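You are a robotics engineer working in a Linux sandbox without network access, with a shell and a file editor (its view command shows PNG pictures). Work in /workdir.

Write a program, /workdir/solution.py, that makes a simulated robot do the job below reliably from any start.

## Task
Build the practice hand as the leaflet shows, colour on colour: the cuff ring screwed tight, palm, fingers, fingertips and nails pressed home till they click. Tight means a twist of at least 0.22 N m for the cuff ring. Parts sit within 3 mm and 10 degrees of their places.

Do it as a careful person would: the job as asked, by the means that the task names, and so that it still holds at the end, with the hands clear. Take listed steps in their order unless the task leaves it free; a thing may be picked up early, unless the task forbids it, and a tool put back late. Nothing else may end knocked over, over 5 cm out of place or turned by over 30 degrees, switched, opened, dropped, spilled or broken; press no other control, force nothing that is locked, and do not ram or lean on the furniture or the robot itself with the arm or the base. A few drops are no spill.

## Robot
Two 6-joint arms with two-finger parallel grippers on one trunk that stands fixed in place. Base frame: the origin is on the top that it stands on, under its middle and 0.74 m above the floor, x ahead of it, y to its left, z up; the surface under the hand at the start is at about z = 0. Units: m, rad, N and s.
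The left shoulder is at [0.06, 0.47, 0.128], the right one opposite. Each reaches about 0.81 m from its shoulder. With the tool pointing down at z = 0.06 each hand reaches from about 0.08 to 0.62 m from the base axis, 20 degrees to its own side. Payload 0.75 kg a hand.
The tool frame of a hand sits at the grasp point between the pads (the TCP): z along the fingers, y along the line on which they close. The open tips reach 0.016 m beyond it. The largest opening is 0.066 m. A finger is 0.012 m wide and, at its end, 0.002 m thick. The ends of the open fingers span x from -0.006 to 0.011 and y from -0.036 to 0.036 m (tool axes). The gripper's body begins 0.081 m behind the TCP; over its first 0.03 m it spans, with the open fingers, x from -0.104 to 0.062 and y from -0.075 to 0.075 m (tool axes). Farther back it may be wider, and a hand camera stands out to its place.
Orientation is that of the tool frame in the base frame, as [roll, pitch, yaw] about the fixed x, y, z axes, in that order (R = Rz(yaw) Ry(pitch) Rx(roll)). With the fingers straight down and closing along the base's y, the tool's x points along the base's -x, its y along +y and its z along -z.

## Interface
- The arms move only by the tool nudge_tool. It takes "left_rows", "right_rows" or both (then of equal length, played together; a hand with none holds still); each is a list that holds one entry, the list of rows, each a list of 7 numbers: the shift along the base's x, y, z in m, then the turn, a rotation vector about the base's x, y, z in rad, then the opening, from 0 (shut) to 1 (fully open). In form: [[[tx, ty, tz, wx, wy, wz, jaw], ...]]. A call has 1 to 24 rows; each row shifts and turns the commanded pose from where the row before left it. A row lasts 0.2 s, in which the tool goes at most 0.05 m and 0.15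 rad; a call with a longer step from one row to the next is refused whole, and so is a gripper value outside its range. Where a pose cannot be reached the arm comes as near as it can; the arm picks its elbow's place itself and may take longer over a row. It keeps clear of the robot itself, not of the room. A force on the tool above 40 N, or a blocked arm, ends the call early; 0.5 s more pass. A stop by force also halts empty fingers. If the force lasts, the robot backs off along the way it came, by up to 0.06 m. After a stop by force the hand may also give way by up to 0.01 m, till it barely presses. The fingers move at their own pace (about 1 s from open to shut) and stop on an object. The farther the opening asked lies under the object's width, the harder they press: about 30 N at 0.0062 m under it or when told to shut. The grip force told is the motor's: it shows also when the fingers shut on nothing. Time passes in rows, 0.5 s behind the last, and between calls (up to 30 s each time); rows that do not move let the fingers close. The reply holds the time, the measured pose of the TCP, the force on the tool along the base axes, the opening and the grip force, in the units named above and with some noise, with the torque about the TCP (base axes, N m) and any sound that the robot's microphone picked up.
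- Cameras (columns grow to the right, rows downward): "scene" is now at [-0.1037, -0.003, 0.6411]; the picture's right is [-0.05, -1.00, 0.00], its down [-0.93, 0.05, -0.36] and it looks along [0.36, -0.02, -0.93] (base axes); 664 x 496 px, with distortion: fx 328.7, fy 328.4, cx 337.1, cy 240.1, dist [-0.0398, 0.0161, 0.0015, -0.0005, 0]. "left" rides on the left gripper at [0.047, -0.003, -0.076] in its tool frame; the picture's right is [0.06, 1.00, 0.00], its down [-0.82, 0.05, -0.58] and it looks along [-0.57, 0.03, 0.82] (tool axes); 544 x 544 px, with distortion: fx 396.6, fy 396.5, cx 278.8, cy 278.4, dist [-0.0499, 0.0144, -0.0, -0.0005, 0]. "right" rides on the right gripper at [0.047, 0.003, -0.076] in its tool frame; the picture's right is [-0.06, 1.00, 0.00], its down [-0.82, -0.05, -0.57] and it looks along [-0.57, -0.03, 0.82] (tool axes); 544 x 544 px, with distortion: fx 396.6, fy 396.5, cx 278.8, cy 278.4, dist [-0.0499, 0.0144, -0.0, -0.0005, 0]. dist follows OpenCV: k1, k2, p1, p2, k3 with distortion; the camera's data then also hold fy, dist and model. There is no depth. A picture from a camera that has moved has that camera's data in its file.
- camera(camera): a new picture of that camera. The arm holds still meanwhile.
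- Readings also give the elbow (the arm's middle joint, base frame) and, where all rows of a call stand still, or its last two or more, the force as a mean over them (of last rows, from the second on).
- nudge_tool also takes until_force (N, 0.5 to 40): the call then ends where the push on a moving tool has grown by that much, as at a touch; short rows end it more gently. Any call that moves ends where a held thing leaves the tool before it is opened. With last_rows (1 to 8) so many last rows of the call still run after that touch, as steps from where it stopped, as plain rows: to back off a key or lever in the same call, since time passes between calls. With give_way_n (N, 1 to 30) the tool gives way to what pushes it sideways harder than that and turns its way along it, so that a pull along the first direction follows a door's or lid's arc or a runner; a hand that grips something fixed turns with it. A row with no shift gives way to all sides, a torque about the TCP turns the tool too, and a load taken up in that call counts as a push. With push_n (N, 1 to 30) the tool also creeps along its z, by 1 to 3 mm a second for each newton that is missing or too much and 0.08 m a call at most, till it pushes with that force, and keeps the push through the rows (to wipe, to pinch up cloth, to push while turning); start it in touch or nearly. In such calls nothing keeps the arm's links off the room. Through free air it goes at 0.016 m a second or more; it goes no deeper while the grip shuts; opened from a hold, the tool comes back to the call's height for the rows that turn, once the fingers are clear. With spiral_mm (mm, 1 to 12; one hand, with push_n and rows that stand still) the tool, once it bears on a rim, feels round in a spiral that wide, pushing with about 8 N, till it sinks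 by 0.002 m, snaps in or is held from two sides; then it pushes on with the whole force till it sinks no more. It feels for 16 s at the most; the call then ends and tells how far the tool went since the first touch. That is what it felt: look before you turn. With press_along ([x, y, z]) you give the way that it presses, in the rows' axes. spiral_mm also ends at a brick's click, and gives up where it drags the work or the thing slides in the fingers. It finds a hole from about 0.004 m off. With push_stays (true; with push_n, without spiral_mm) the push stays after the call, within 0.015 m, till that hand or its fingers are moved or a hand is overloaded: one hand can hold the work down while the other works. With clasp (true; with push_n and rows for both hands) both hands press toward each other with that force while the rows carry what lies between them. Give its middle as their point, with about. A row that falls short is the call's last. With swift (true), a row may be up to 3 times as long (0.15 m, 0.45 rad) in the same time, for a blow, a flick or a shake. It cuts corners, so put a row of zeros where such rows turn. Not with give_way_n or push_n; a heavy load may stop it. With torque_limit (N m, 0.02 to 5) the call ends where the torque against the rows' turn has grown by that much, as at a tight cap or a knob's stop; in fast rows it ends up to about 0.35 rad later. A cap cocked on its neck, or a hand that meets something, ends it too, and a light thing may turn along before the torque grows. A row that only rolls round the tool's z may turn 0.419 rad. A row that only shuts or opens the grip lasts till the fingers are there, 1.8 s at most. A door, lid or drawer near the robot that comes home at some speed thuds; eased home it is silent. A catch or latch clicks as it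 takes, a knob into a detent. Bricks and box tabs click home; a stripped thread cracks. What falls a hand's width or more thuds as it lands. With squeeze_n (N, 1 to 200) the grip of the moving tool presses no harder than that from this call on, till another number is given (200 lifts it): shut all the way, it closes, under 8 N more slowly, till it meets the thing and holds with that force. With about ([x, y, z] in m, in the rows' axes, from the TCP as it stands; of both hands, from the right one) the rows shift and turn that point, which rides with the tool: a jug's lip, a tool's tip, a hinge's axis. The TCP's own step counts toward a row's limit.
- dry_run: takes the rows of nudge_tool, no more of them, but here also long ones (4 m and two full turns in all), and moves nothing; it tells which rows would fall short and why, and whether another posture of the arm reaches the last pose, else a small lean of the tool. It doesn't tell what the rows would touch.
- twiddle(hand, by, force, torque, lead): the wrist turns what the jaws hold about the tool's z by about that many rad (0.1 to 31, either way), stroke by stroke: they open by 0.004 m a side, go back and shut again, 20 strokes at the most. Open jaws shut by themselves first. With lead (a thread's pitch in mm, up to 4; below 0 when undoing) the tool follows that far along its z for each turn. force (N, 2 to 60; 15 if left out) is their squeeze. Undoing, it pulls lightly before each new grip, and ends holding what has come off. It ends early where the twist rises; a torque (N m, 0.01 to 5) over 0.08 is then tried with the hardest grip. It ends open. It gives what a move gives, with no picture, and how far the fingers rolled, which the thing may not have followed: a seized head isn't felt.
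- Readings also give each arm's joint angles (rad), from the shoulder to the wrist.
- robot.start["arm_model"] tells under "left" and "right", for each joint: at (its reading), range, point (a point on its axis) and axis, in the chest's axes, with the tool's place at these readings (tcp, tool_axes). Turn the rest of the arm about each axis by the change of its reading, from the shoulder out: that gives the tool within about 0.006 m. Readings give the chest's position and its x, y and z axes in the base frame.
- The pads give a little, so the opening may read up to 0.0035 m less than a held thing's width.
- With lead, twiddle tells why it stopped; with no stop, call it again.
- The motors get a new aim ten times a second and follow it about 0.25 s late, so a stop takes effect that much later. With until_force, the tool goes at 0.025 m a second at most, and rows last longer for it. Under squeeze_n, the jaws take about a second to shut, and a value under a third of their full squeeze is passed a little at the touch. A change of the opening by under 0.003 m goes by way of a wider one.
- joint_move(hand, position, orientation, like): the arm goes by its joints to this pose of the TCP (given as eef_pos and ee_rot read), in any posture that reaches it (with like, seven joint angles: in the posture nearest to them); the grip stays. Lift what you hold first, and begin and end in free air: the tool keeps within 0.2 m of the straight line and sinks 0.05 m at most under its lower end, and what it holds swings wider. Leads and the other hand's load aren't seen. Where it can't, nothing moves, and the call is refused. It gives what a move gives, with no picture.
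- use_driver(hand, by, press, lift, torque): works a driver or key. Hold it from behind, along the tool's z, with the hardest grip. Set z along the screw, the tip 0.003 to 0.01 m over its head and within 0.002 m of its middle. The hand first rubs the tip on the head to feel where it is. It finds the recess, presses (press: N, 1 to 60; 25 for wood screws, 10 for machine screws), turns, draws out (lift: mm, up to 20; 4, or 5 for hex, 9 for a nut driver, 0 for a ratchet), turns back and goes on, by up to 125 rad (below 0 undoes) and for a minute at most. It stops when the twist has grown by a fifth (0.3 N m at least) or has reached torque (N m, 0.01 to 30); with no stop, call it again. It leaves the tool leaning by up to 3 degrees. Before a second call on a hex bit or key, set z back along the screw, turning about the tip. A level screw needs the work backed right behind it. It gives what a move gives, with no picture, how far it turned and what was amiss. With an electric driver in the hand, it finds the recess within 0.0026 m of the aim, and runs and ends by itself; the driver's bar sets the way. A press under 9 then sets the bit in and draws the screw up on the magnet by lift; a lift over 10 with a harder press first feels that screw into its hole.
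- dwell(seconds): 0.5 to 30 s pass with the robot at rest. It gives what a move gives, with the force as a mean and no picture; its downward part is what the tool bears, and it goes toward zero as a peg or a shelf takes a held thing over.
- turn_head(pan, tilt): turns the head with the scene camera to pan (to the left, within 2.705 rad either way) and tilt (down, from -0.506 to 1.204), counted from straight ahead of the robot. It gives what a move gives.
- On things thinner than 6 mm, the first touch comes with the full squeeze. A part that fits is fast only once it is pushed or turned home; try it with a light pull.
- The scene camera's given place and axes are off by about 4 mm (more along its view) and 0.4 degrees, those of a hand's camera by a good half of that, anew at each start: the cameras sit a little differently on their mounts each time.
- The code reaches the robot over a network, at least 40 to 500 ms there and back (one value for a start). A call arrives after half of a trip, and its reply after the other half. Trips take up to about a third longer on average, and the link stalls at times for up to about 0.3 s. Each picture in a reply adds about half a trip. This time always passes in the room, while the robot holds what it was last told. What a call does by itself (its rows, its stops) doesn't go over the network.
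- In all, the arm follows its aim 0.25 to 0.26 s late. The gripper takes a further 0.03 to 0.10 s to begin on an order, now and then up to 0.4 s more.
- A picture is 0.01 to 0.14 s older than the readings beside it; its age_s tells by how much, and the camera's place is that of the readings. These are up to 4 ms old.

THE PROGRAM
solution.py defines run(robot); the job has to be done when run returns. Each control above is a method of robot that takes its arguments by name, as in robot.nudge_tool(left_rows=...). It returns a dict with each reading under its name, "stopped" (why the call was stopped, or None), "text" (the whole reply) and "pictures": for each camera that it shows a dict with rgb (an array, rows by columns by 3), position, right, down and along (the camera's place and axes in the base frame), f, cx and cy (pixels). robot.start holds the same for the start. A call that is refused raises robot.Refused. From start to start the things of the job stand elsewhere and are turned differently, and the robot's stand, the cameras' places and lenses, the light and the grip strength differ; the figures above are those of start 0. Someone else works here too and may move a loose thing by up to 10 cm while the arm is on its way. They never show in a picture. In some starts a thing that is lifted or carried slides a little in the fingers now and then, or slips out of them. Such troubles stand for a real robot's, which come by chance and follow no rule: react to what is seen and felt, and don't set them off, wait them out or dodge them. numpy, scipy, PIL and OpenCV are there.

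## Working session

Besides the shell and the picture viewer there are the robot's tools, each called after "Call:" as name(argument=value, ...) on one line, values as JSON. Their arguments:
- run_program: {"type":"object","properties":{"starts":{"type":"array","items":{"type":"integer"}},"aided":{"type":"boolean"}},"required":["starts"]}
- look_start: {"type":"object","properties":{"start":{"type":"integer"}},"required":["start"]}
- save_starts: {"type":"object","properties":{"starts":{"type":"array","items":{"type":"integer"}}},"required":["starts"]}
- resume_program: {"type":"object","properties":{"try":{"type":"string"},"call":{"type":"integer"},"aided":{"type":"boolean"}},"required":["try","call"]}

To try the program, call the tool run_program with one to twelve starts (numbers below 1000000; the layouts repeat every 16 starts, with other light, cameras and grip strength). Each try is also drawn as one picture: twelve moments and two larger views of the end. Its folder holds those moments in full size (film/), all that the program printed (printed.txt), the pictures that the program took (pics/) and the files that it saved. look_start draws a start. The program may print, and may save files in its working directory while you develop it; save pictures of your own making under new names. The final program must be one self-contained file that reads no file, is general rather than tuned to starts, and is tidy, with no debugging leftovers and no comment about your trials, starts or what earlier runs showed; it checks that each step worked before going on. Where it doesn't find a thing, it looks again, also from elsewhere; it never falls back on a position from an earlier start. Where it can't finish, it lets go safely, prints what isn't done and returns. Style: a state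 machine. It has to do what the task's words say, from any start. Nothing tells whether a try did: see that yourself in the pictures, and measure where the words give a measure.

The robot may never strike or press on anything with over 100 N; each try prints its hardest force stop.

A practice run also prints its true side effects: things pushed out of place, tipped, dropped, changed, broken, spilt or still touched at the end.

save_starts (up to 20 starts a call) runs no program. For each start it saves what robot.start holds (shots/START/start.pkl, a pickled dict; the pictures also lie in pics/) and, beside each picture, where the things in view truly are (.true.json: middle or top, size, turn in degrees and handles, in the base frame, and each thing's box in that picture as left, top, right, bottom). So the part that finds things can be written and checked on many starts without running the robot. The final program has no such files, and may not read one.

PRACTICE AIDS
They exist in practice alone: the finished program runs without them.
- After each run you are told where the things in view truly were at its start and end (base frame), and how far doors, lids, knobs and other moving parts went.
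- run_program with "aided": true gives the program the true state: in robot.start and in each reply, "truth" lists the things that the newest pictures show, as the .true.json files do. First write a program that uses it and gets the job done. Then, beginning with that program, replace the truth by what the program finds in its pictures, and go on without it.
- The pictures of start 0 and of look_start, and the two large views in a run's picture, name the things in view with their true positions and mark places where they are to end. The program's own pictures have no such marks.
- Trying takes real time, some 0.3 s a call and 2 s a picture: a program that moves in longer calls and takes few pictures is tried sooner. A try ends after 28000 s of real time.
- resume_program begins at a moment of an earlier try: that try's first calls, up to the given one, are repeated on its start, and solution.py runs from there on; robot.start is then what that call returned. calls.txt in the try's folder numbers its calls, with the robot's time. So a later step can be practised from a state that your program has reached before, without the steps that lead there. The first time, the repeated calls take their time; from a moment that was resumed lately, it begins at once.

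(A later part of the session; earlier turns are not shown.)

```bash
cd /workdir; cat src/h_find.py src/i_move.py
```

```text
# ---------------------------------------------------------------- finding things

# The leaflet's dark prints: middle and half sizes (mm, from the middle of its lower edge), and darkness.
PRINTS = [(107, 46, 34, 34, 1.0), (-154, 217, 46, 21, 0.9), (-102, 50, 14, 30, 0.6), (-101, 19, 17, 8, 1.0),
          (-88, 287, 115, 10, 0.55), (50, 198, 38, 13, 0.5), (50, 231, 19, 11, 0.6), (-52, 193, 28, 9, 0.45),
          (-52, 226, 11, 14, 0.5), (152, 234, 14, 14, 0.5), (154, 195, 17, 8, 0.45)]


def find_leaflet(view):
    """The leaflet's pose, and how well its prints match there."""
    wide, high, lean = DIM["leaflet"]
    pitch = 8
    x, z = np.meshgrid(np.arange(-26, 27) * pitch, np.arange(pitch, high, pitch))
    dark = sum(d * ramp(1 - np.hypot((x - x0) / a, (z - z0) / b), pitch / b) for x0, z0, a, b, d in PRINTS)
    pattern = cv2.GaussianBlur(-dark.astype(np.float32), (0, 0), 0.8)
    K = np.array([[view.f[0], 0, view.centre[0]], [0, view.f[1], view.centre[1]], [0, 0, 1]])
    grey = view.rgb.mean(-1) + 20
    grey = grey / cv2.morphologyEx(grey, cv2.MORPH_CLOSE, np.ones((41, 41), np.uint8))
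    grey = cv2.undistort(cv2.GaussianBlur(grey - 1, (0, 0), 2), K, view.dist)

    def match(facing, distance):
        T = pose(-distance * level(facing), rot_z(facing + np.pi / 2) @ rot_x(-lean * DEG))
        strip = (inv(view.T) @ T)[:3][:, (0, 2, 3)] @ np.array([[pitch, 0, -100 * pitch], [0, pitch, pitch], [0, 0, 1000]])
        seen = cv2.warpPerspective(grey, K @ strip, (201, len(z)), flags=cv2.INTER_LINEAR | cv2.WARP_INVERSE_MAP)
        scores = cv2.matchTemplate(seen, pattern, cv2.TM_CCOEFF_NORMED)[0]
        return float(scores.max()), facing, distance, T @ pose([(scores.argmax() - 74) * pitch * MM, 0, 0])

    best = max((match(a, d) for a in np.arange(0, 360, 4) * DEG for d in np.arange(0.0, 0.7, 0.012)), key=lambda m: m[0])
    best = max((match(best[1] + a, best[2] + d) for a in np.arange(-4, 5) * DEG for d in np.arange(-6, 7) * 0.003),
               key=lambda m: m[0])
    return best[3], best[0]


CELL = 0.002
GROUND = np.stack(np.meshgrid(np.arange(-0.12, 0.62, CELL), np.arange(-0.62, 0.62, CELL), indexing="ij"), -1)


def from_above(view, image, z):
    points = np.concatenate([GROUND, np.full(GROUND.shape[:2] + (1,), z)], -1)
    uv = view.project(points.reshape(-1, 3)).reshape(GROUND.shape).astype(np.float32)
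    return cv2.remap(image.astype(np.float32), uv, None, cv2.INTER_LINEAR)


def find_slabs(view, world):
    """The poses of the base and of the two boards: dark shapes on the pale table, clear of the robot's feet."""
    dark = 2 * from_above(view, view.mask(DARK), 0.011) - 1
    for T, _, radius in furniture(world)[2:]:
        dark[norm(GROUND - T[:2, 3]) < 0.88 * radius] = -0.2
    patch = np.stack(np.meshgrid(*[np.arange(-78, 79) * CELL] * 2, indexing="ij"), -1)
    found = []
    for half, radius in [(np.array(DIM["board"][:2]) * MM / 2, 0)] * 2 + [(np.zeros(2), DIM["base"][0] * MM)]:
        def gap_to(points, turn):
            return outside(*np.moveaxis(np.abs(points @ rot_z(turn)[:2, :2]) - half, -1, 0)) - radius

        best = (-9,)
        for turn in np.arange(0, 180, 180 if radius else 4) * DEG:
            d = gap_to(patch, turn)
            inside, around = (d < 0) & (d > -0.03), (d > 0.002) & (d < 0.014)
            pattern = (inside / inside.sum() - around / around.sum()).astype(np.float32)
            scores = cv2.filter2D(dark, -1, pattern, borderType=cv2.BORDER_CONSTANT) / 2
            at = np.unravel_index(scores.argmax(), scores.shape)
            best = max(best, (scores[at], turn, at))
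        score, turn, at = best
        dark[gap_to(GROUND - GROUND[at], turn) < 0.002] = -1
        found.append((pose([*GROUND[at], 0], rot_z(turn)), score))
    return found


def tell_boards(view, poses):
    """The poses of the nail board and the finger board; the first is the one that has a side without pegs."""
    specks = cv2.morphologyEx(view.rgb.min(-1), cv2.MORPH_TOPHAT, np.ones((11, 11), np.uint8))
    specks = cv2.dilate(specks, np.ones((5, 5), np.uint8))
    pitch, row = DIM["finger board"]
    pegs = np.array([(k * pitch, row, 14) for k in range(-2, 3)]) * MM

    def dotted(T):
        u, v = np.clip(view.project(carry(T, pegs)), 0, view.size - 1).round().astype(int).T
        return np.median(specks[v, u])

    options = [(a @ pose(turn=rot_z(turn)), b) for a, b in (poses, poses[::-1]) for turn in (0, np.pi)]
    return min(options, key=lambda option: dotted(option[0]))


Blob = namedtuple("Blob", "pixels size length point")


def painted(view, things):
    """Where these things cover the picture."""
    return Drawing(view, things).ranks > 0 if things else np.zeros(view.size[::-1], bool)


def find_blobs(view, known):
    """Colourful patches on the table that no known thing explains: with their sizes in metres."""
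    _, strength, light = traits(view.rgb)
    thin = cv2.morphologyEx(light, cv2.MORPH_BLACKHAT, np.ones((9, 9), np.uint8)) > 0.25
    mask = (view.mask(SKIN) > 0.5) | (strength > np.where(thin, 0.16, 0.28)) & (light > 0.06)
    explained = cv2.dilate(painted(view, known).astype(np.uint8), np.ones((5, 5), np.uint8))
    mask = cv2.morphologyEx((mask & (explained == 0)).astype(np.uint8), cv2.MORPH_OPEN, np.ones((2, 2), np.uint8))
    count, labels, stats, middles = cv2.connectedComponentsWithStats(mask)
    blobs = []
    for k in np.nonzero(stats[1:, 4] >= 12)[0] + 1:
        point = view.on_plane(middles[k], 0.02)[0]
        grain = carry(inv(view.T), point)[2] / view.f[0]
        size = np.sqrt(stats[k, 4]) * grain
        if 0.008 < size < 0.12 and -0.1 < point[0] < 0.58 and abs(point[1]) < 0.52:
            blob = (labels == k).astype(np.uint8)
            around = cv2.dilate(blob, np.ones((13, 13), np.uint8)) > cv2.dilate(blob, np.ones((5, 5), np.uint8))
            if np.percentile(strength[around], 65) < 0.55 * np.median(strength[blob > 0]):
                pixels = np.argwhere(blob)[:, ::-1].astype(np.int32)
                blobs.append(Blob(pixels, size, 2 * cv2.minEnclosingCircle(pixels)[1] * grain, point))
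    return blobs


Guess = namedtuple("Guess", "score name T evidence")
SPINS = np.arange(8) * 45 * DEG
SMALLEST = dict(wrist=0.027, ring=0.009, palm=0.045, finger=0.012, tip=0.012, nail=0.008)    # of a part's blob


@lru_cache(None)
def rests_of(name):
    """The turns in which a part can rest, by kind of rest; those of one kind look nearly alike."""
    shape, kind = shape_of(name), kind_of(name)
    facets = ConvexHull(shape.points).equations

    def lying(side):
        way = level(side)
        reach = -(facets[:, :3] @ shape.middle + facets[:, 3]) / np.maximum(facets[:, :3] @ way, 1e-6)
        up = -facets[reach.argmin(), :3]
        across = np.cross(up, UP) / norm(np.cross(up, UP))
        return np.array([np.cross(across, up), across, up])

    headings = rot_z(np.arange(0, 360, 15) * DEG)
    if kind == "ring":
        return [[np.eye(3)]]
    if kind == "base":
        return [list(rot_z(SPINS))]
    if kind in ("palm", "nail"):
        flat = [[turn @ lying(side)] for side in (-np.pi / 2, np.pi / 2) for turn in headings]
        return flat + [[turn] for turn in headings if kind == "palm"]
    rolls = [lying(side) for side in SPINS]
    return [list(rot_z(SPINS))] + [[turn @ roll for roll in rolls] for turn in headings]


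def ground_under(world, point):
    """The height of the board, of the base's plate or of the table."""
    for name in ("nail board", "finger board", "base"):
        if name in world.things:
            block = world[name].shape.blocks[0]
            x, y = np.abs(carry(inv(world[name].place), point)[:2]) - block[3:5] + block[6]
            if outside(x, y) < block[6]:
                return 2 * block[5]
    return 0.0


def resting(world, view, shape, turn, pixel):
    """The pose in which a part so turned rests with its middle behind this pixel."""
    high = -((shape.points - shape.middle) @ turn[2]).min()
    ground = ground_under(world, view.on_plane(pixel, high + DIM["board"][2] * MM)[0])
    return pose(view.on_plane(pixel, high + ground)[0] - turn @ shape.middle, turn)


def overlap(view, bodies, body):
    """How well the body's colours cover the same in the picture, and stop at its outline."""
    drawing = Drawing(view, bodies)
    owner, stuff = drawing.body[drawing.ranks], drawing.stuff[drawing.ranks]
    own = owner == bodies.index(body)
    near = (cv2.dilate(own.astype(np.uint8), np.ones((25, 25), np.uint8)) > 0) & (own | (stuff != SKIN)) & (stuff != JAW)
    shares = []
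    for kinds in ((SKIN,), (RED, YELLOW, GREEN, BLUE, PURPLE), (GOLD,)):
        drawn = {kind: (own & (stuff == kind))[near] for kind in kinds}
        pairs = [(is_kind, view.mask(kind)[near]) for kind, is_kind in drawn.items() if is_kind.any()]
        if pairs:
            shares.append(sum(seen[is_kind].sum() for is_kind, seen in pairs)
                          / sum(np.maximum(is_kind, seen).sum() for is_kind, seen in pairs))
    return np.mean(shares) if shares else 0.0


def try_poses(view, around, name, poses, shape=None):
    """Fits a part to the picture from each of these poses."""
    guesses = []
    for T in poses:
        upright = tilt_of(T) < 0.2
        thing = Body(shape or shape_of(name), T)
        spread = [0.008, 0.008, 0.0015] + ([1 * DEG, 1 * DEG, 20 * DEG] if upright else [12 * DEG] * 3)
        fit(view, around + [thing], [view.carrier, thing], covariance([1e-6] * 6 + spread), (9, 6, 4, 3, 2, 2))
        score = thing.match * (thing.seen > 15)
        guesses.append(Guess(score + 0.3 * overlap(view, around + [thing], thing), name, thing.T,
                             (thing.match - 0.35) * thing.seen))
    return guesses


def recognise(world, view, around, blob, names):
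    """Which of the named parts the blob is and how it rests, or None."""
    pixel, rough = blob.pixels.mean(0), []
    area = np.zeros(view.size[::-1], np.uint8)
    area[tuple(blob.pixels.T[::-1])] = 1
    area = cv2.dilate(area, np.ones((7, 7), np.uint8)) > 0
    for name in names:
        shape, (colour, _, kind) = shape_of(name), name.rpartition(" ")
        length = (shape.high - shape.low).max()
        mark = PAINT[colour] if colour else GOLD if kind == "ring" else SKIN
        if blob.size < SMALLEST[kind] or blob.size > 1.7 * length or view.mask(mark)[area].sum() < 8:
            continue
        reach = int(25 + 0.5 * abs(length - blob.length) * np.sqrt(len(blob.pixels)) / blob.size)
        for turns in rests_of(name):
            thing = Body(shape, resting(world, view, shape, turns[0], pixel))
            shift, score = slide(view, around + [thing], [thing], min(reach, 100))
            rough.append((score, name, [resting(world, view, shape, turn, pixel + shift) for turn in turns]))
    rough.sort(key=lambda entry: -entry[0])
    tried = [entry for k, entry in enumerate(rough) if k < 3 or k < 60 and len(entry[2]) > 1 and tilt_of(entry[2][0]) < 0.2]
    guesses = [guess for score, name, poses in tried if score > 0.5 * rough[0][0]
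               for guess in try_poses(view, around, name, poses)]
    return max(guesses, key=lambda guess: guess.score, default=None)


def respin(world, view, thing):
    """The thing's pose if the picture shows it turned about its own axis, else None."""
    middle = pose(thing.shape.middle * (1, 1, 0))
    poses = thing.place @ middle @ pose(turn=rot_z(SPINS)) @ inv(middle)
    guesses = try_poses(view, world.backdrop(view, [thing]), thing.name, poses, thing.shape)
    as_thought = [guess.evidence for guess in guesses if norm(gap(guess.T, thing.place)[3:]) < 12 * DEG]
    best = max(guesses, key=lambda guess: guess.evidence)
    return best.T if best.evidence > max(as_thought + [10]) + 3 else None


def recheck(world, view, thing, spread):
    """Looks at a loose part whose spin may be mistaken. Whether it shows, and whether the spin was right."""
    shows, turned = world.look(view, [thing]), None
    if thing.kind in ("base", "wrist", "finger", "tip") and world.riders(thing) == [thing] and not isinstance(thing.on, Thing):
        turned = respin(world, view, thing)
    if turned is None or norm(carry(turned, thing.shape.middle) - thing.middle) > 0.01:
        return shows, True
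    spin = heading((inv(thing.place) @ turned)[:3, 0])
    middle = pose(thing.shape.middle * (1, 1, 0))
    world.put(thing.name, thing.T @ middle @ pose(turn=rot_z(spin)) @ inv(middle), spread, thing.on)
    return world.look(view, [thing]), False
# ---------------------------------------------------------------- getting about

PARKED = np.array([0.0, -0.3, 1.5, 0.0, 1.8, 0.0])
SIGHT = np.array([-0.44, 0.0, 0.9])         # a line of sight between the open jaws, in the tool's frame


def travel(world, arm, goal, jaw=None):
    """Takes the arm round everything to these joint readings."""
    if leeway(goal) < -0.05:
        raise Unreachable(f"the {arm.side} arm does not reach there")
    width = arm.width if jaw is None else max(arm.width, jaw * OPENING)
    for _ in range(3):
        path = Space(world, arm, load=arm.held).route(arm.q, goal, width)
        if path is None:
            raise Unreachable(f"the {arm.side} arm finds no free way")
        arm.follow([q for q in path for _ in range(2)][:-1], jaw=jaw, pace=0.75)
        if np.abs(arm.q - goal).max() < 2.5 * DEG:
            return
        arm.sync()
    raise Trouble(f"the {arm.side} arm does not get where it should")


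def is_parked(arm):
    return np.abs(arm.q - PARKED).max() < 0.1


def park(world, arm):
    if not is_parked(arm):
        travel(world, arm, PARKED)


def withdraw(world, arm):
    """Opens the jaws a little and takes them back from whatever they are at."""
    if is_parked(arm):
        return
    arm.relax()
    arm.grip(loosened(arm.width))
    ways = [back_off(arm.T, 0.04), shifted(arm.T, 0.04 * UP), shifted(arm.T, -0.04 * arm.T[:3, 2])]
    strain = Space(world, arm).strain([np.array(ways)], [arm.width])
    if strain.min() < np.inf:
        arm.go(ways[strain.argmin()], pace=0.4)


def take_turn(world, arm):
    """One arm works at a time."""
    for other in world.arms:
        if other is not arm:
            park(world, other)


def viewpoint(world, point, distance, arms, shun=(), leave_out=()):
    """An arm and its joint readings for a clear look at the point, not from the bearings to be shunned."""
    bearing, lean, far = (a.ravel() for a in np.meshgrid(BEARINGS[::2], np.array([0, 10, 22, 35]) * DEG,
                                                         distance * np.array([1, 1.2, 1.5])))
    turn, best = leaning(bearing, lean), (np.inf, None, None)
    for arm in arms:
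        space = Space(world, arm)
        eye = point - far[:, None] * (turn @ SIGHT)
        T = pose(eye - turn @ arm.eye[:3, 3], turn)
        q = arm.joints_at(T)
        cost = (space.strain([T, shifted(T, -0.015 * UP)], [OPENING]) + 3 * np.abs(lean - 10 * DEG)
                + 5 * (far / distance - 1) + 0.8 * np.nan_to_num(sweep(q, arm.q)) + 1.5 * is_parked(arm))
        ray = np.linspace(np.broadcast_to(point, eye.shape), eye, 12, axis=1)[:, 2:]
        cost += 3 * (Space(world, arm, leave_out).room(ray, 0.012) < 0)
        for seen in shun:
            cost += 4 * np.clip(1 - np.abs(wrap(bearing - seen)) / (100 * DEG), 0, 1)
        if cost.min() < best[0]:
            best = cost.min(), arm, q[cost.argmin()]
    if best[1] is None:
        raise Unreachable("no arm can look there")
    return best[1:]


def look_at(world, point, distance, arms=None, shun=(), leave_out=()):
    shun = list(shun)
    for _ in range(3):
        arm, q = viewpoint(world, point, distance, arms or world.arms, shun, leave_out)
        try:
            take_turn(world, arm)
            travel(world, arm, q, jaw=1.0)
            return arm.picture()
        except Unreachable:
            shun.append(heading((arm.pose_at(q) @ arm.eye)[:3, 2]))
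    raise Unreachable("no arm can look there")
```

```bash
cd /workdir; cat src/j_survey.py; cat dim.json; cat th.py
```

```text
# ---------------------------------------------------------------- surveying the table

SURE = 0.75             # the score from which a part counts as recognised
ROUGHLY = np.array([0.011, 0.011, 0.0002, 0.15 * DEG, 0.15 * DEG, 3 * DEG])
IN_SLOT = np.array([0.0003, 0.0003, 0.0002, 1.5 * DEG, 1 * DEG, 2 * DEG])


def laid(T, z):
    """T stood upright at this height."""
    return pose([T[0, 3], T[1, 3], z], rot_z(heading(T[:3, 0])))


def resting_spread(T):
    return STANDING if tilt_of(T) < 0.2 else LYING


class Survey:
    """The scene camera shows where something stands; a hand's camera then tells what it is."""

    def __init__(self, world):
        self.world, self.glances = world, []

    def missing(self, but=()):
        return [name for name in PARTS if name not in self.world.things and kind_of(name) not in but]

    def glance(self, point, distance, shun=(), **options):
        """A close look, from another side than the last looks at that spot."""
        before = [bearing for spot, bearing in self.glances if norm(spot - point) < 0.025][-2:]
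        view = look_at(self.world, point, distance, shun=[*before, *shun], **options)
        self.glances.append((point, heading(view.T[:3, 2])))
        return view

    def overview(self):
        """The scene camera's picture, with the arms out of its way."""
        for arm in sorted(self.world.arms, key=lambda arm: -abs(arm.T[1, 3])):
            park(self.world, arm)
        return self.world.head.picture()

    def run(self, doubted=()):
        """Things may be moved meanwhile, so it goes on till a new overview shows nothing new."""
        if self.world.table is None:
            self.lay_out()
        for again in range(4):
            scene = self.overview()
            if self.check(scene, () if again else doubted) and not self.missing():
                break
            self.find_nails()
            self.follow_up(lambda: self.blobs(scene))
            if again == 2:
                self.sweep()
        self.blobs(scene)

    def lay_out(self):
        """Finds the boards, the leaflet and the base. Both arms then agree with the scene camera on the base."""
        world = self.world
        seen = self.place_boards(self.overview(), ROUGHLY)
        found = self.find_base(seen)
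        scene = self.overview()
        if not found or norm(self.slabs(scene)["base"][:3, 3] - seen[:3, 3]) > 0.007:
            world.forget(world["base"])
            for arm in world.arms:
                arm.unlearn()
            raise Trouble("the base is not where the scene camera showed it")
        world.head.T = shifted(world.head.T, world["base"].place[:3, 3] - seen[:3, 3])
        self.place_boards(scene, STANDING)
        slots = carry(world["nail board"].place, [slot_of(k)[:3, 3] for k in range(5)])
        self.follow_up(lambda: [blob for blob in self.blobs(scene) if blob.size > 0.04
                                or norm(slots - blob.point).min() > 0.03], ("nail",))
        self.align(scene)
        self.find_nails()

    def place_boards(self, scene, spread):
        T, score = find_leaflet(scene)
        if score > 0.5:
            self.world.put("leaflet", T, spread)
        slabs = self.slabs(scene)
        for name in ("nail board", "finger board"):
            self.world.put(name, slabs[name], spread)
        self.blobs(scene)
        return slabs["base"]

    def slabs(self, scene):
        first, second, base = (T for T, _ in find_slabs(scene, self.world))
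        return dict(zip(("nail board", "finger board", "base"), (*tell_boards(scene, (first, second)), base)))

    def align(self, scene):
        """Corrects the scene camera by the things now known, and notes how far the table surely reaches."""
        world = self.world
        bodies = [Body(thing.shape, thing.place) for thing in world.things.values() if thing.name in PARTS + ["base"]]
        fit(scene, bodies, [world.head], covariance([0.005] * 3 + [0.5 * DEG] * 3), (5, 4, 3, 2, 2))
        self.place_boards(scene, STANDING / 2)
        corners = [point for thing in world.things.values() for point in carry(thing.place, thing.shape.points)
                   if point[2] < 0.015] + [arm.shoulder + (0.1, 0, 0) for arm in world.arms]
        world.table = cv2.convexHull(np.array(corners, np.float32)[:, :2].copy())

    def check(self, scene, doubted):
        """Looks again at whatever does not seem to be where it was. True if nothing has moved."""
        world, slabs, calm = self.world, self.slabs(scene), True
        moved = [name for name, T in slabs.items() if norm(T[:3, 3] - world[name].place[:3, 3]) > 0.012]
        for name in set(moved) - {"base"}:
            world.put(name, slabs[name], ROUGHLY)
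        self.blobs(scene)
        if ("base" in moved or world["base"] in doubted) and not self.confirm(world["base"]):
            if not self.find_base(pose(slabs["base"][:3, 3], world["base"].place[:3, :3])):
                raise Trouble("the base is not to be seen")
            return False
        things = list(world.things.values())
        drawing, colourful = Drawing(scene, things), traits(scene.rgb)[1] > 0.16
        owner = np.where(np.isin(drawing.stuff, (WHITE, ANY)), -1, drawing.body)[drawing.ranks]
        for k, thing in enumerate(things):
            faded = (owner == k).sum() > 20 and colourful[owner == k].mean() < 0.4
            if thing.name in PARTS and thing in world.things.values() and (faded or thing in doubted):
                if not self.confirm(thing):
                    world.forget(thing)
                    calm = False
        return calm

    def confirm(self, thing):
        """Whether a close look shows the thing at about its place."""
        world = self.world
        for _ in range(3):
            view = self.glance(thing.middle, viewing_distance(thing), leave_out=world.riders(thing))
            world.belief.loosen(thing.chain()[-1], STANDING / 2)
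            if recheck(world, view, thing, STANDING)[0] and thing.match > thing.least_match + 0.08:
                return True
        return False

    def find_base(self, T):
        world = self.world
        found = self.find_turn(world.put("base", T, ROUGHLY * (1, 1, 1, 1, 1, 4)), [[arm] for arm in world.arms], 0)
        world.base_home = world["base"].place[:3, 3]
        return found

    def find_turn(self, thing, arms=(), agreed=1):
        """Looks at an upright thing from one side after another, till two looks agree on how it is turned."""
        world = self.world
        for chosen in [*arms] + [world.arms] * 4:
            try:
                view = self.glance(thing.middle, viewing_distance(thing), arms=chosen, leave_out=world.riders(thing))
            except Unreachable:
                continue
            world.belief.loosen(thing, STANDING * (0.2, 0.2, 0, 0, 0, 2))
            shows, as_thought = recheck(world, view, thing, STANDING)
            agreed = shows * (agreed * as_thought + 1)
            if agreed == 2:
                return True
        return False

    def blobs(self, view):
        """The colourful patches that nothing known explains. Until they are known they are kept clear of."""
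        world = self.world
        blobs = find_blobs(view, [thing for thing in world.things.values() if thing.name in PARTS + ["leaflet"]])
        known = Obstacles([post(0, 0, 0.01, 0, 0.01)] + [block for thing in world.things.values() if thing.name in PARTS
                                                        for block in blocks_of(thing.shape, thing.place)])
        world.strangers = [post(*blob.point[:2], *((0.025, 0, 0.06) if blob.length < 0.075 else (0.07, 0, 0.115)))
                           for blob in blobs if self.missing() or known.room(blob.point[None, None], 0, 0.05)[0] > 0.03]
        return blobs

    def follow_up(self, blobs_now, but=()):
        """Examines the blobs, the nearest first and each at most twice, till no part is missing."""
        examined = []
        while self.missing(but):
            def effort(blob):
                tries = sum(norm(point - blob.point) < 0.015 for point in examined)
                return tries + min(norm(blob.point - arm.T[:3, 3]) + 0.3 * is_parked(arm) for arm in self.world.arms)

            blob = min(blobs_now(), key=effort, default=None)
            if blob is None or effort(blob) >= 2:
                return
            examined.append(blob.point)
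            try:
                self.examine(blob)
            except Unreachable:
                continue

    def examine(self, seen):
        world = self.world
        view = self.glance(seen.point + UP * 0.25 * max(seen.length - 0.05, 0), np.clip(2.2 * seen.length, 0.15, 0.24))
        world.look(view)
        around = world.backdrop(view)
        blobs = [blob for blob in find_blobs(view, [body for body in around if body.shape.stuff[0] != DARK])
                 if norm(blob.point - seen.point) < 0.04 + blob.size]
        for blob in sorted(blobs, key=lambda blob: norm(blob.point - seen.point) - blob.size)[:2]:
            guess = recognise(world, view, around, blob, self.missing())
            if guess and guess.score > SURE and self.note(view, guess):
                return

    def note(self, view, guess):
        world, upright = self.world, tilt_of(guess.T) < 0.2
        T = laid(guess.T, ground_under(world, guess.T[:3, 3])) if upright else guess.T
        thing = world.put(guess.name, T, resting_spread(T))
        if not recheck(world, view, thing, resting_spread(T))[0]:
            world.forget(thing)
            return False
        if upright and thing.kind == "tip":
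            self.find_turn(thing)
        return True

    def find_nails(self):
        """Looks which nail stands in each slot of the board."""
        world, board = self.world, self.world["nail board"]
        for k in [2, 1, 0, 3, 4] * 2:
            names = [name for name in self.missing() if kind_of(name) == "nail"]
            if not names or any(norm(nail.T[:3, 3] - slot_of(k)[:3, 3]) < 0.01 for nail in world.riders(board)):
                continue
            point, along = carry(board.place @ slot_of(k), (0, 0, 0.015)), heading(board.place[:3, 0])
            view = self.glance(point, 0.15, shun=(along, along + np.pi))
            around, best = world.backdrop(view), (0.9 * SURE, None, None)
            for name in names:
                for T in slot_of(k) @ pose(turn=rot_z(np.array([0, np.pi]))):
                    nail = Body(shape_of(name, ("tab",)), board.place @ T)
                    shift, _ = slide(view, around + [nail], [nail], 60)
                    moved = shifted(nail.T, view.on_plane(view.project(point) + shift, point[2])[0] - point)
                    guess = try_poses(view, around, name, [moved], nail.shape)[0]
                    score = guess.score - (norm(guess.T[:3, 3] - nail.T[:3, 3]) / 0.04) ** 2
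                    best = max(best, (score, name, T), key=lambda entry: entry[0])
            if best[1]:
                nail = world.put(best[1], best[2], IN_SLOT, board)
                world.belief.loosen(board, STANDING / 3)
                if not world.look(view, [nail]):
                    world.forget(nail)

    def sweep(self):
        """Searches with the hands' cameras where the scene camera does not see."""
        world = self.world
        for y in (0.0, -0.16, -0.32, 0.16, 0.32):
            for x in (0.1, 0.24, 0.38):
                if not self.missing():
                    return
                try:
                    view = self.glance(np.array([x, y, 0.0]), 0.27)
                except Unreachable:
                    continue
                known = [body for body in world.backdrop(view) if body.shape.stuff[0] != DARK]
                blobs = [blob for blob in find_blobs(view, known) if norm(blob.point[:2] - (x, y)) < 0.14]
                self.follow_up(lambda: blobs)


def viewing_distance(thing):
    return np.clip(2.2 * (thing.shape.high - thing.shape.low).max(), 0.14, 0.22)
{"base": [59.8, 13, 24.6, 26], "base peg": [16.8, 10.5, 12, 12, 1.5], "wrist": [24.3, 4, 19.9, 18.5, 19.6, 16.4, 20, 15.8, 36], "wrist peg": [16.8, 10.5, 12, 13, 1.5], "ring": [28.8, 11, 28.4, 21.1, 15], "peg": [8.4, 5.25, 6, 9, 1.2], "band": [3, 4], "palm body": [[0, -19.8, 22.1, 15.9], [12, -22.1, 23.3, 16.9], [20, -26.5, 28.5, 16.3], [32, -33.0, 34.8, 15.3], [50, -39.7, 42.5, 14.0], [70, -41.2, 46.4, 12.6], [82, -41.4, 47.6, 11.0]], "palm thumb": [[11.7, -26.1, -15.9, 1.2], [17, -50.4, -15.2, 7.8], [22, -65.6, -16.7, 10.2], [28, -73.2, -22.6, 12.6], [35, -76.2, -35.2, 12.7], [42, -76.2, -49.6, 9.7]], "red stub": [-64.5, 50, 11.1], "yellow stub": [-33, 96, 9.8], "green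 stub": [-9, 100, 10.1], "blue stub": [15, 96, 9.5], "purple stub": [37.5, 88, 8.9], "finger profile": [[0.1, 1.03, -0.0, 1.0], [0.2, 1.03, -0.01, 1.0], [0.3, 1.02, 0.03, 0.99], [0.4, 1.0, 0.12, 0.97], [0.45, 0.98, 0.25, 0.95], [0.5, 0.96, 0.38, 0.93], [0.6, 1.01, 0.58, 0.98], [0.7, 1.03, 0.79, 1.0], [0.8, 1.02, 0.95, 0.99], [0.9, 1.01, 1.0, 0.98]], "red finger": [10.93, 10.31, -5, 28], "yellow finger": [9.41, 8.92, -4, 40], "green finger": [9.72, 9.23, -1, 45], "blue finger": [9.16, 8.69, 2, 42], "purple finger": [8.51, 8.13, 5, 31], "tip": [0.92, 0.32, 7.16, 1.85], "red tip": [10.3, 9.95, 21, 36, 3.1, 4.7], "yellow tip": [8.94, 8.57, 25, 40, 2.6, 4.3], "green tip": [9.17, 8.79, 28, 43, 2.8, 4.4], "blue tip": [8.63, 8.29, 26, 41, 2.6, 4.4], "purple tip": [8.07, 7.73, 21, 36, 2.4, 4.0], "nail": [1.15, 0.98], "nail profile": [[0.0, 0.64, 0.19], [2.0, 0.87, -0.12], [4.5, 1.02, -0.01], [9.0, 1.04, -0.06], [13.0, 1.01, -0.02], [17.0, 0.96, 0.01], [22.0, 0.87, 0.08], [26.0, 0.72, 0.11], [28.5, 0.43, 0.15], [29.01, 0.2, 0.27]], "red nail": [16.62, 5.71], "yellow nail": [14.37, 4.73], "green nail": [14.98, 5.08], "blue nail": [13.99, 4.77], "purple nail": [13.01, 4.36], "board": [249.6, 109.2, 10], "nail board": [48, -34, 17.7], "finger board": [48, 32], "jaw": [[15.6, -2.6, 7.3, 0, 1.8], [-10, -11.7, 12.5, 2.5, 12.8], [-50, -26.1, 21, 6.6, 29.6]], "board peg": [7.3, 4.5, 5.1, 6.2, -0.1], "palm peg": [8, 32.5, 16.8, 10.5, 11.5, 10.5, 1.8], "leaflet": [424, 302, 30], "tab": [6.5, 2.3, 6.5, 1.4], "backing": [[0, 0.92], [7.7, 0.98], [12, 0.76]], "nail block": [19.6, 13.6, -0.3, 7.4, 2.7]}"""in-hand pictures of finished runs"""
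from dev import *
from ts import pic
def held_looks(run):
    cps=sorted(glob.glob(run+'/cp_*.pkl')); job=pickle.load(open(cps[0],'rb'))[0]; arms={a.side[0]:a for a in job.world.arms}
    out=[]; hold=None; state=''; seen=set(); width=.02
    L=open(run+'/log.txt').read().split('\n')
    for i,l in enumerate(L):
        m=re.match(r'#(\d+) (\w+) ?(.*)',l)
        if m: state=m[2]
        m=re.match(r'#(\d+) APPROACH the (.*?) ([lr]) [\d.]+ (L\S+ b\d+)',l)
        if m:
            H=holds_of(m[2]); name=m[2]; first=int(m[1]); gripped=False
            hold=next((H[k] for k in range(len(H.poses)) if desc(Move(0,arms[m[3]],H[k],None,None,True)).split(' ',2)[2]==m[4]),None); d=m[4]
        if state=='GRASP' and l.startswith('    settle'): gripped=True
        if state in('LET_GO','CHOOSE','SURVEY'): gripped=False
        m=re.match(r'  look (\d+) (\w) (ok|FAIL) \|(.*?) m([\d.]+)',l)
        if m and hold and gripped and m[4]==name and m[1] not in seen:
            w=next((re.search(r'w([\d.]+)$',x) for x in L[i:i+12] if x.startswith('    lift')),None)
            if w: width=float(w[1])/1e3
            seen.add(m[1]); out.append(dict(run=run,n=int(m[1]),arm=arms[m[2]],name=name,hold=hold,desc=d,first=first,state=state,match=float(m[5]),width=width))
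    return out
def view_of(x):
    c=Fixed(); v=View(pic(x['run'],x['n'],''),c,x['arm'].eye); j=Body(jaws_shape(x['width']),np.eye(4),c); j.mute=True
    return v,j
if __name__=='__main__':
    X=[x for r in sorted(glob.glob('runs/031*')) for x in held_looks(r)]
    print(len(X),Counter(kind_of(x['name']) for x in X)); pickle.dump(X,open('v/held.pkl','wb'))
    x=X[10]; v,j=view_of(x); b=Body(shape_of(x['name']),inv(x['hold'].pose)); t=time.time()
    fit(v,[j,b],[v.carrier,b],covariance([1e-6]*6+[.003]*3+[.1]*3),(12,8,5,3,2,2)); print(time.time()-t,b.match,x['match'])
```

```bash
cd /workdir; cat src/f_space.py; cat lg.py; cat tp.py
```

```text
# ---------------------------------------------------------------- keeping clear

PLENTY = 0.03           # room beyond this is not measured
WIDE_BERTH = 0.016      # the room kept while travelling
TIGHTEST = -0.003       # the margins may be used up by this much where there is no other way


def packed(x0, x1, y0, y1, z0, z1, radius=16):
    """Balls (middle, radius) that fill a box."""
    axes = [np.linspace(a + 0.8 * radius, b - 0.8 * radius, int(np.ceil((b - a) / (1.7 * radius))))
            for a, b in ((x0, x1), (y0, y1), (z0, z1))]
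    middles = np.stack(np.meshgrid(*axes), -1).reshape(-1, 3)
    return np.c_[middles, np.full(len(middles), radius)] * MM


GRIPPER = np.r_[packed(-30, 26, -75, 75, -111, -84), np.array([(52, 0, -83, 12)]) * MM,
                packed(-102, -50, -24, 24, -136, -88), packed(-60, -20, -20, 20, -150, -110, 24),
                np.array([(0, 0, z, 36) for z in (-130, -160, -195)]) * MM]


def shut_jaw():
    table, points = np.array(DIM["jaw"]), []
    for z in (15.6, 10, 4, -3, -10, -19, -29, -40, -52, -66):
        x0, x1, inner, outer = (np.interp(-z, -table[:, 0], column) for column in table.T[1:])
        points += [(x, y, z) for x in (x0, (x0 + x1) / 2, x1) for y in (inner, outer)]
    return np.array(points) * MM


SHUT_JAW = shut_jaw()


def jaw_points(width):
    """Points all over both jaws, for one opening or many."""
    points = SHUT_JAW + np.asarray(width)[..., None, None] * (0, 0.5, 0)
    return np.concatenate([points, points * (1, -1, 1)], -2)


def limb_balls(joints):
    """Middles and radii of balls along the upper arm and the forearm."""
    shoulder, elbow, wrist = (joints[..., k, None, :] for k in (0, 2, 3))
    up, out = np.array([0.55, 0.75, 1.0])[:, None], np.arange(1, 8)[:, None] / 8
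    return (np.concatenate([shoulder + up * (elbow - shoulder), elbow + out * (wrist - elbow)], -2),
            np.array([45, 45, 62, 50, 36, 36, 38, 40, 38, 40]) * MM)


def from_segment(points, a, b):
    t = np.clip(((points - a) * (b - a)).sum(-1) / ((b - a) ** 2).sum(-1), 0, 1)
    return norm(points - a - t[..., None] * (b - a))


def blocks_of(shape, T):
    return [(T @ pose(block[:3]), block[3:6], block[6]) for block in shape.blocks]


def post(x, y, radius, low, high):
    return pose([x, y, (low + high) / 2]), (radius, radius, (high - low) / 2), radius


class Obstacles:
    """Blocks with rounded upright edges, each given by its pose, half sizes and that radius."""

    def __init__(self, blocks):
        T = np.array([block[0] for block in blocks])
        half, self.radius = np.array([block[1] for block in blocks]), np.array([block[2] for block in blocks])
        self.turn, self.core = T[:, :3, :3], half - self.radius[:, None] * (1, 1, 0)
        self.origin = np.einsum("ki,kij->kj", T[:, :3, 3], self.turn)
        extent = np.einsum("kij,kj->ki", np.abs(self.turn), half)
        self.low, self.high = T[:, :3, 3] - extent, T[:, :3, 3] + extent

    def room(self, points, radii, plenty=PLENTY):
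        """For each set of balls, the least gap to a block."""
        reach = np.max(radii) + plenty
        near = (points.min(1)[:, None] - reach < self.high) & (points.max(1)[:, None] + reach > self.low)
        room, pairs = np.full(len(points), plenty), np.argwhere(near.all(-1))
        for start in range(0, len(pairs), 1000):
            n, k = pairs[start:start + 1000].T
            x, y, z = np.moveaxis(np.abs(points[n] @ self.turn[k] - self.origin[k, None]) - self.core[k, None], -1, 0)
            flat = outside(x, y) - self.radius[k, None]
            np.minimum.at(room, n, (outside(flat, z) - radii).min(1))
        return room

    def hand_room(self, T, widths):
        room = self.room(carry(T, GRIPPER[:, :3]), GRIPPER[:, 3] + 0.004)
        for width in widths:
            room = np.minimum(room, self.room(carry(T, jaw_points(width)), 0.001))
        return room


def outside(a, b):
    return np.sqrt(np.maximum(a, 0) ** 2 + np.maximum(b, 0) ** 2) + np.minimum(np.maximum(a, b), 0)


def furniture(world):
    """The table, the camera's pole and the arms' feet, with the margin that the robot itself keeps."""
    blocks = [(pose([0.2, 0, -0.1]), (2, 2, 0.1), 0), (pose([-0.06, 0, 0.25], rot_y(-19 * DEG)), (0.034, 0.034, 0.42), 0.034),
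              post(0, 0, 0.062, 0, 0.05), post(0.006, 0, 0.044, 0, 0.1)]
    for arm in world.arms:
        x, y, _ = arm.shoulder
        blocks += [post(x, y, 0.12, 0, 0.09), post(x, y, 0.085, 0, 0.175),
                   (pose([x - 0.12, y, 0.04]), (0.09, 0.085, 0.04), 0.01)]
    return blocks


class Space(Obstacles):
    """The room that one arm has, with what it holds, among all but the things left out."""

    def __init__(self, world, arm, leave_out=(), more=(), load=None):
        self.arm, self.load = arm, None
        blocks = furniture(world) + list(more) + world.strangers
        for thing in world.things.values():
            if thing not in leave_out and arm not in thing.chain():
                blocks += blocks_of(thing.shape, thing.place)
        for other in world.arms:
            if other is not arm:
                middles, radii = limb_balls(links(other.shoulder, other.q)[1])
                balls = np.r_[np.c_[middles, radii], np.c_[carry(other.T, GRIPPER[:, :3]), GRIPPER[:, 3]],
                              [np.r_[carry(other.T, (0, 0, -0.035)), 0.055]]]
                blocks += [post(x, y, r, z - r, z + r) for x, y, z, r in balls]
        super().__init__(blocks)
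        if load is not None:
            points = carry(load.T, load.shape.points)
            self.load = points[np.unique(np.round(points / 0.008), axis=0, return_index=True)[1]]

    def room_at(self, q, widths):
        """The room at each of these joint readings, with the jaws open by each of the widths."""
        arm = self.arm
        T, joints, _ = links(arm.shoulder, q + arm.offsets)
        T = T @ arm.flange
        middles, radii = limb_balls(joints)
        room = np.minimum(self.hand_room(T, widths), self.room(middles, radii + 0.004))
        if self.load is not None:
            room = np.minimum(room, self.room(carry(T, self.load), 0.001))
        balls, radii = carry(T, GRIPPER[:-3, :3]), GRIPPER[:-3, 3]
        shoulder, elbow, wrist = (joints[:, k, None] for k in (0, 2, 3))
        own = np.minimum(from_segment(balls, shoulder, elbow) - 0.045, from_segment(balls, elbow, wrist) - 0.036)
        return np.min([room, 3 * (own - radii).min(1)] + [sweep(q, refused) - 0.012 for refused in arm.refusals], 0)

    def strain(self, poses, widths):
        """How awkward each way is: it leads through the poses in the first axis. Infinite if there is none."""
        shape = poses[0].shape[:-2]
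        widths = np.array([np.broadcast_to(width, shape).ravel() for width in widths])
        q = self.arm.joints_at(np.reshape(poses, (len(poses), -1, 4, 4)))
        free = leeway(q).min(0)
        room = np.where((free > -0.02) & (np.ptp(q, axis=0).max(-1) < 1.2), PLENTY, -1)
        for stage in q:
            left = room > TIGHTEST
            if left.any():
                room[left] = np.minimum(room[left], self.room_at(stage[left], widths[:, left]))
        cost = (pinch(room) + 1.5 * np.clip(1 - free / 0.25, 0, 1) ** 2 + 12 * np.clip(0.75 - free / 0.08, 0, 1)
                + 0.4 * np.sin(np.nan_to_num(q[0, :, 3])) ** 2)
        return cost.reshape(shape)

    def free_roll(self, T):
        """The ends of the longest roll that the open hand can make at this pose, as joint readings, or None."""
        q = np.tile(self.arm.joints_at(T), (59, 1))
        q[:, 5] = np.linspace(-2.9, 2.9, len(q))
        if leeway(q).min() < 0.02:
            return None
        blocked = np.flatnonzero(np.r_[True, self.room_at(q, [OPENING]) < 0.003, True])
        k = np.diff(blocked).argmax()
        return q[[blocked[k], blocked[k + 1] - 2]] if np.diff(blocked)[k] > 6 else None

    def clear(self, a, b, width, ends=()):
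        """Whether the way from a to b keeps a wide berth, or a narrower one near the tight ends."""
        q = np.linspace(a, b, int(sweep(a, b) / 0.014) + 2)
        needed = np.full(len(q), WIDE_BERTH)
        for end, room in ends:
            needed = np.minimum(needed, room - 0.002 + 0.08 * sweep(q, end))
        return (self.room_at(q, [width]) >= needed).all()

    def way_out(self, q, width):
        """Joint readings along the best straight way from a tight place into the open, never getting tighter."""
        T, far = self.arm.pose_at(q), np.arange(0, 0.1, 0.005)
        ways = np.array([UP, UP - T[:3, 2], -T[:3, 2]] + [UP + 0.4 * level(a) for a in np.arange(6) * 60 * DEG])
        paths = self.arm.joints_at(shifted(T, far[:, None] * (ways / norm(ways)[:, None])[:, None]))
        room = self.room_at(np.nan_to_num(paths).reshape(-1, 6), [width]).reshape(len(ways), -1)
        room = np.minimum(room, 0.75 * WIDE_BERTH)
        fine = (room > room[:, :1] - 0.001) & (leeway(paths) > -0.05) & (np.abs(paths - q).max(-1) < 0.8)
        merit = np.where(np.cumprod(fine, 1), room - 0.03 * far, -1)
        way, end = np.unravel_index(merit.argmax(), merit.shape)
        return list(paths[way, end:0:-5][::-1])

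    def route(self, start, goal, width):
        """Joint readings that lead from start to goal round everything, or None."""
        leaving, arriving = self.way_out(start, width), self.way_out(goal, width)[::-1] + [goal]
        between = self.open_route(([start] + leaving)[-1], arriving[0], width)
        return between and leaving + between + arriving[1:]

    def open_route(self, start, goal, width):
        ends = list(zip((start, goal), self.room_at(np.array([start, goal]), [width])))
        if self.clear(start, goal, width, ends):
            return [goal]
        random, nodes = np.random.default_rng(0), []
        for q in (start, goal):
            T = self.arm.pose_at(q)
            nodes += [self.arm.joints_at(shifted(T, far * (share * UP - (1 - share) * T[:3, 2])))
                      for far in (0.03, 0.07, 0.12, 0.2) for share in (0, 0.5, 1)]
            nodes += [np.r_[q[0], lift, elbow, q[3:]] for lift, elbow in ((-0.5, 1.7), (-0.1, 1.2), (-0.8, 1.5))]
        for count in (30, 150):
            nodes = np.array(nodes)
            nodes = nodes[leeway(nodes) > 0]
            a, b = nodes[random.integers(len(nodes), size=(2, count))]
            nodes = np.r_[nodes, a + random.random((count, 6)) * (b - a) + random.normal(size=(count, 6)) * 0.12]
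            nodes = nodes[leeway(nodes) > 0]
            path = self.search(np.r_[[start, goal], nodes[self.room_at(nodes, [width]) > 0.3 * WIDE_BERTH]], width, ends)
            if path:
                return path
        return None

    def search(self, nodes, width, ends):
        """The shortest way from the first node to the second; links are checked only once they are wanted."""
        lengths, checked = sweep(nodes[:, None], nodes) + 0.08, set()
        for _ in range(250):
            before = dijkstra(lengths, indices=1, return_predecessors=True)[1]
            if before[0] < 0:
                break
            path = [0]
            while path[-1] != 1:
                path.append(before[path[-1]])
            for a, b in zip(path, path[1:]):
                if (a, b) not in checked and not self.clear(nodes[a], nodes[b], width, ends):
                    lengths[a, b] = lengths[b, a] = np.inf
                    break
                checked.add((a, b))
            else:
                return list(nodes[path[1:]])
        return None


def pinch(room):
    cost = 3 * np.clip(1 - room / 0.007, 0, 1) ** 2 + 0.4 * np.clip(1 - room / 0.02, 0, 1)
    return np.where(room > TIGHTEST, cost + 10 * np.minimum(room, 0) / TIGHTEST, np.inf)


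def sweep(a, b):
    """Roughly how far the hand's farthest point goes between two sets of joint angles."""
    return norm((a - b) * (0.55, 0.55, 0.45, 0.2, 0.22, 0.11))
"""lg.py RUN [from to] [-v]: a compact view of a log"""
import sys,re,glob
a=[x for x in sys.argv[1:] if x[0]!='-']; v='-v' in sys.argv; b='-b' in sys.argv
lo,hi=(int(a[1]),int(a[2])) if len(a)>2 else (0,99999); n=0
for l in open(glob.glob(f'/workdir/runs/{a[0]}/log.txt')[0]):
    m=re.match(r'(?:#|  look |  recognise |  RESPIN |   \[|    (?:settle|lower|press|draw_out|roll) )(\d+)',l)
    if m: n=int(m.group(1))
    if not lo<=n<=hi: continue
    l=re.sub(r' ?stops so far: \d+, the hardest at \d+ N','',l.rstrip())
    if re.match(r'   \[\d+ \w+\]$',l): continue
    if not v:
        if re.match(r'#\d+ (CHOOSE|GRASP|CARRY|PUT|LET_GO|SURVEY)|  recognise|    roll|    settle|    screw|    press|.* is in place|   \[\d+ nudge_tool\] heard: snap$',l): continue
        if l.startswith('  look') and ('FAIL' not in l or b): continue
        if l.startswith('    run missing [] bad []'): continue
        if b and re.match(r'    (lower|draw_out|lift True|move_base)',l): continue
        if l.startswith('  look'): l=l.split(' d[')[0]
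    print(re.sub(r'-0\.0\b|(?<=\d)\.0\b',lambda m:'0' if m.group(0)[0]=='-' else '',l).replace(', ',',').replace('; the commanded pose is now the measured one','')[:170])
"""offline planner test on saved worlds"""
from dev import *
import dev
def worlds():
    W={}
    for f in sorted(glob.glob('runs/02[68]*/world.pkl')): W[int(f.split('start')[1].split('/')[0])%16]=f
    for r in sorted(glob.glob('runs/0[3-9]*')):
        c=sorted(glob.glob(r+'/cp_*'))
        if c and int(c[0][-8:-4])<200: W[int(r.split('start')[1])%16]=c[0]
    return W
def loadw(f):
    w=pickle.load(open(f,'rb'))[0]; w=getattr(w,'world',w)
    for a in w.arms: a.refusals=[]; a.q=PARKED.copy(); a.T=a.pose_at(a.q)
    if w.base_home is None: w.base_home=w['base'].place[:3,3]
    w.dress(); return w
if __name__=='__main__':
  W=worlds()
  for k in map(int,sys.argv[1:]):
    if k not in W: continue
    w=loadw(W[k]); P=Planner(w); t0=time.time(); B=P.place_for_base()
    print('==',k,'base',w['base'].place[:2,3],round(heading(w['base'].place[:3,0])/DEG),'->',B[:2,3],round(heading(B[:3,0])/DEG),'%.0fs'%(time.time()-t0),end=' ')
    w['base'].T=B; out=[]; tot=0
    for step in STEPS:
        left=[n for n in step if n in w.things]
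        while left:
            name=P.order(left,B,{n:P.fetching(n) for n in left})[1][0]; t=w[name]
            for k in range(4):
                m=P.move(t,P.taking(t)); tot+=m.cost*(k==0)
                if m.cost>2.5 or k: out.append(name+':'+desc(m))
                if m.final or not np.isfinite(m.cost): break
                w.put(name,m.goal,STANDING,m.on)
            p,T=seat_of(name); w.put(name,T,SEATED,w[p]); left.remove(name)
    print('sum %.1f'%tot); print('    ',' | '.join(out),flush=True)
```

```bash
cd /workdir; grep -B7 -A3 "heard: pop" runs/031*/log.txt | cut -d/ -f2- | sed 's/log.txt//' | cut -c1-170 | head -70
```

```text
031_start0/-    draw_out 529 off [-2.1, 3.0, 13.8, 0.6, 0.2, 0.0] F [-4.0, 1.0, -5.0] w19.3
031_start0/-  look 531 l ok |red finger m0.59 n147 d[0.2, 0.0, -0.5, 0.1, 0.1, -0.2]
031_start0/-  look 531 l FAIL |red finger m0.61 n140 d[0.0, -0.0, -0.0, 0.0, -0.0, 0.0] |palm m0.04 n67 d[0.0, 0.0, -0.0, -0.0, -0.0, 0.0]
031_start0/-  look 531 l ok |red finger m0.62 n141 d[0.1, 0.0, -0.2, 0.0, 0.1, -0.2] |wrist m0.65 n42 d[-0.2, 0.3, 0.3, -0.0, 0.0, -0.1]
031_start0/-    settle 537 [-0.6, -1.3, -0.1]
031_start0/-    lower 540 off [-1.8, -0.3, 2.9, -0.2, 0.0, -0.3] F [-5.0, -9.0, 9.0] w19.3
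031_start0/-    press 545 off [-6.5, -0.4, 2.6, -1.0, 2.4, 0.3] F [-2.0, -11.0, 23.0] w19.3
031_start0/:   [546 nudge_tool] heard: pop
031_start0/-  look 547 l ok |red finger m0.63 n158 d[0.8, 0.8, -0.2, 1.9, -1.8, 0.1]
031_start0/-  look 547 l FAIL |red finger m0.61 n158 d[0.0, 0.0, -0.0, -0.0, 0.0, -0.0] |palm m0.09 n5 d[0.0, 0.0, -0.0, 0.0, -0.0, -0.0]
031_start0/-  look 547 l ok |red finger m0.62 n161 d[0.1, 0.1, -0.0, 0.1, -0.1, -0.2] |wrist m0.66 n42 d[-0.3, 0.5, 0.3, -0.1, 0.0, -0.0]
--
031_start3/-  look 317 l ok |purple finger m0.75 n146 d[0.1, -0.0, -0.0, -0.0, -0.3, 0.1]
031_start3/-  look 317 l ok |purple finger m0.75 n146 d[0.0, -0.0, -0.0, 0.0, -0.1, 0.1] |palm m0.76 n174 d[0.0, -0.0, 0.0, 0.0, -0.0, 0.0]
031_start3/-    settle 320 [0.1, -0.0, -0.6]
031_start3/-   [323 nudge_tool] heard: snap
031_start3/-    lower 323 off [0.3, -0.3, 0.5, -0.1, 0.5, 0.2] F [1.0, 2.0, 5.0] w14.3
031_start3/-    press 323 off [0.3, -0.3, 0.5, -0.1, 0.5, 0.2] F [1.0, 2.0, 5.0] w14.3
031_start3/-#323 LET_GO the purple finger 
031_start3/:   [324 nudge_tool] heard: pop
031_start3/-  look 328 l ok |purple finger m0.73 n155 d[0.2, 0.1, 0.0, -0.0, -0.1, 0.1]
031_start3/-    let_go no truth
031_start3/-the purple finger is in place
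```

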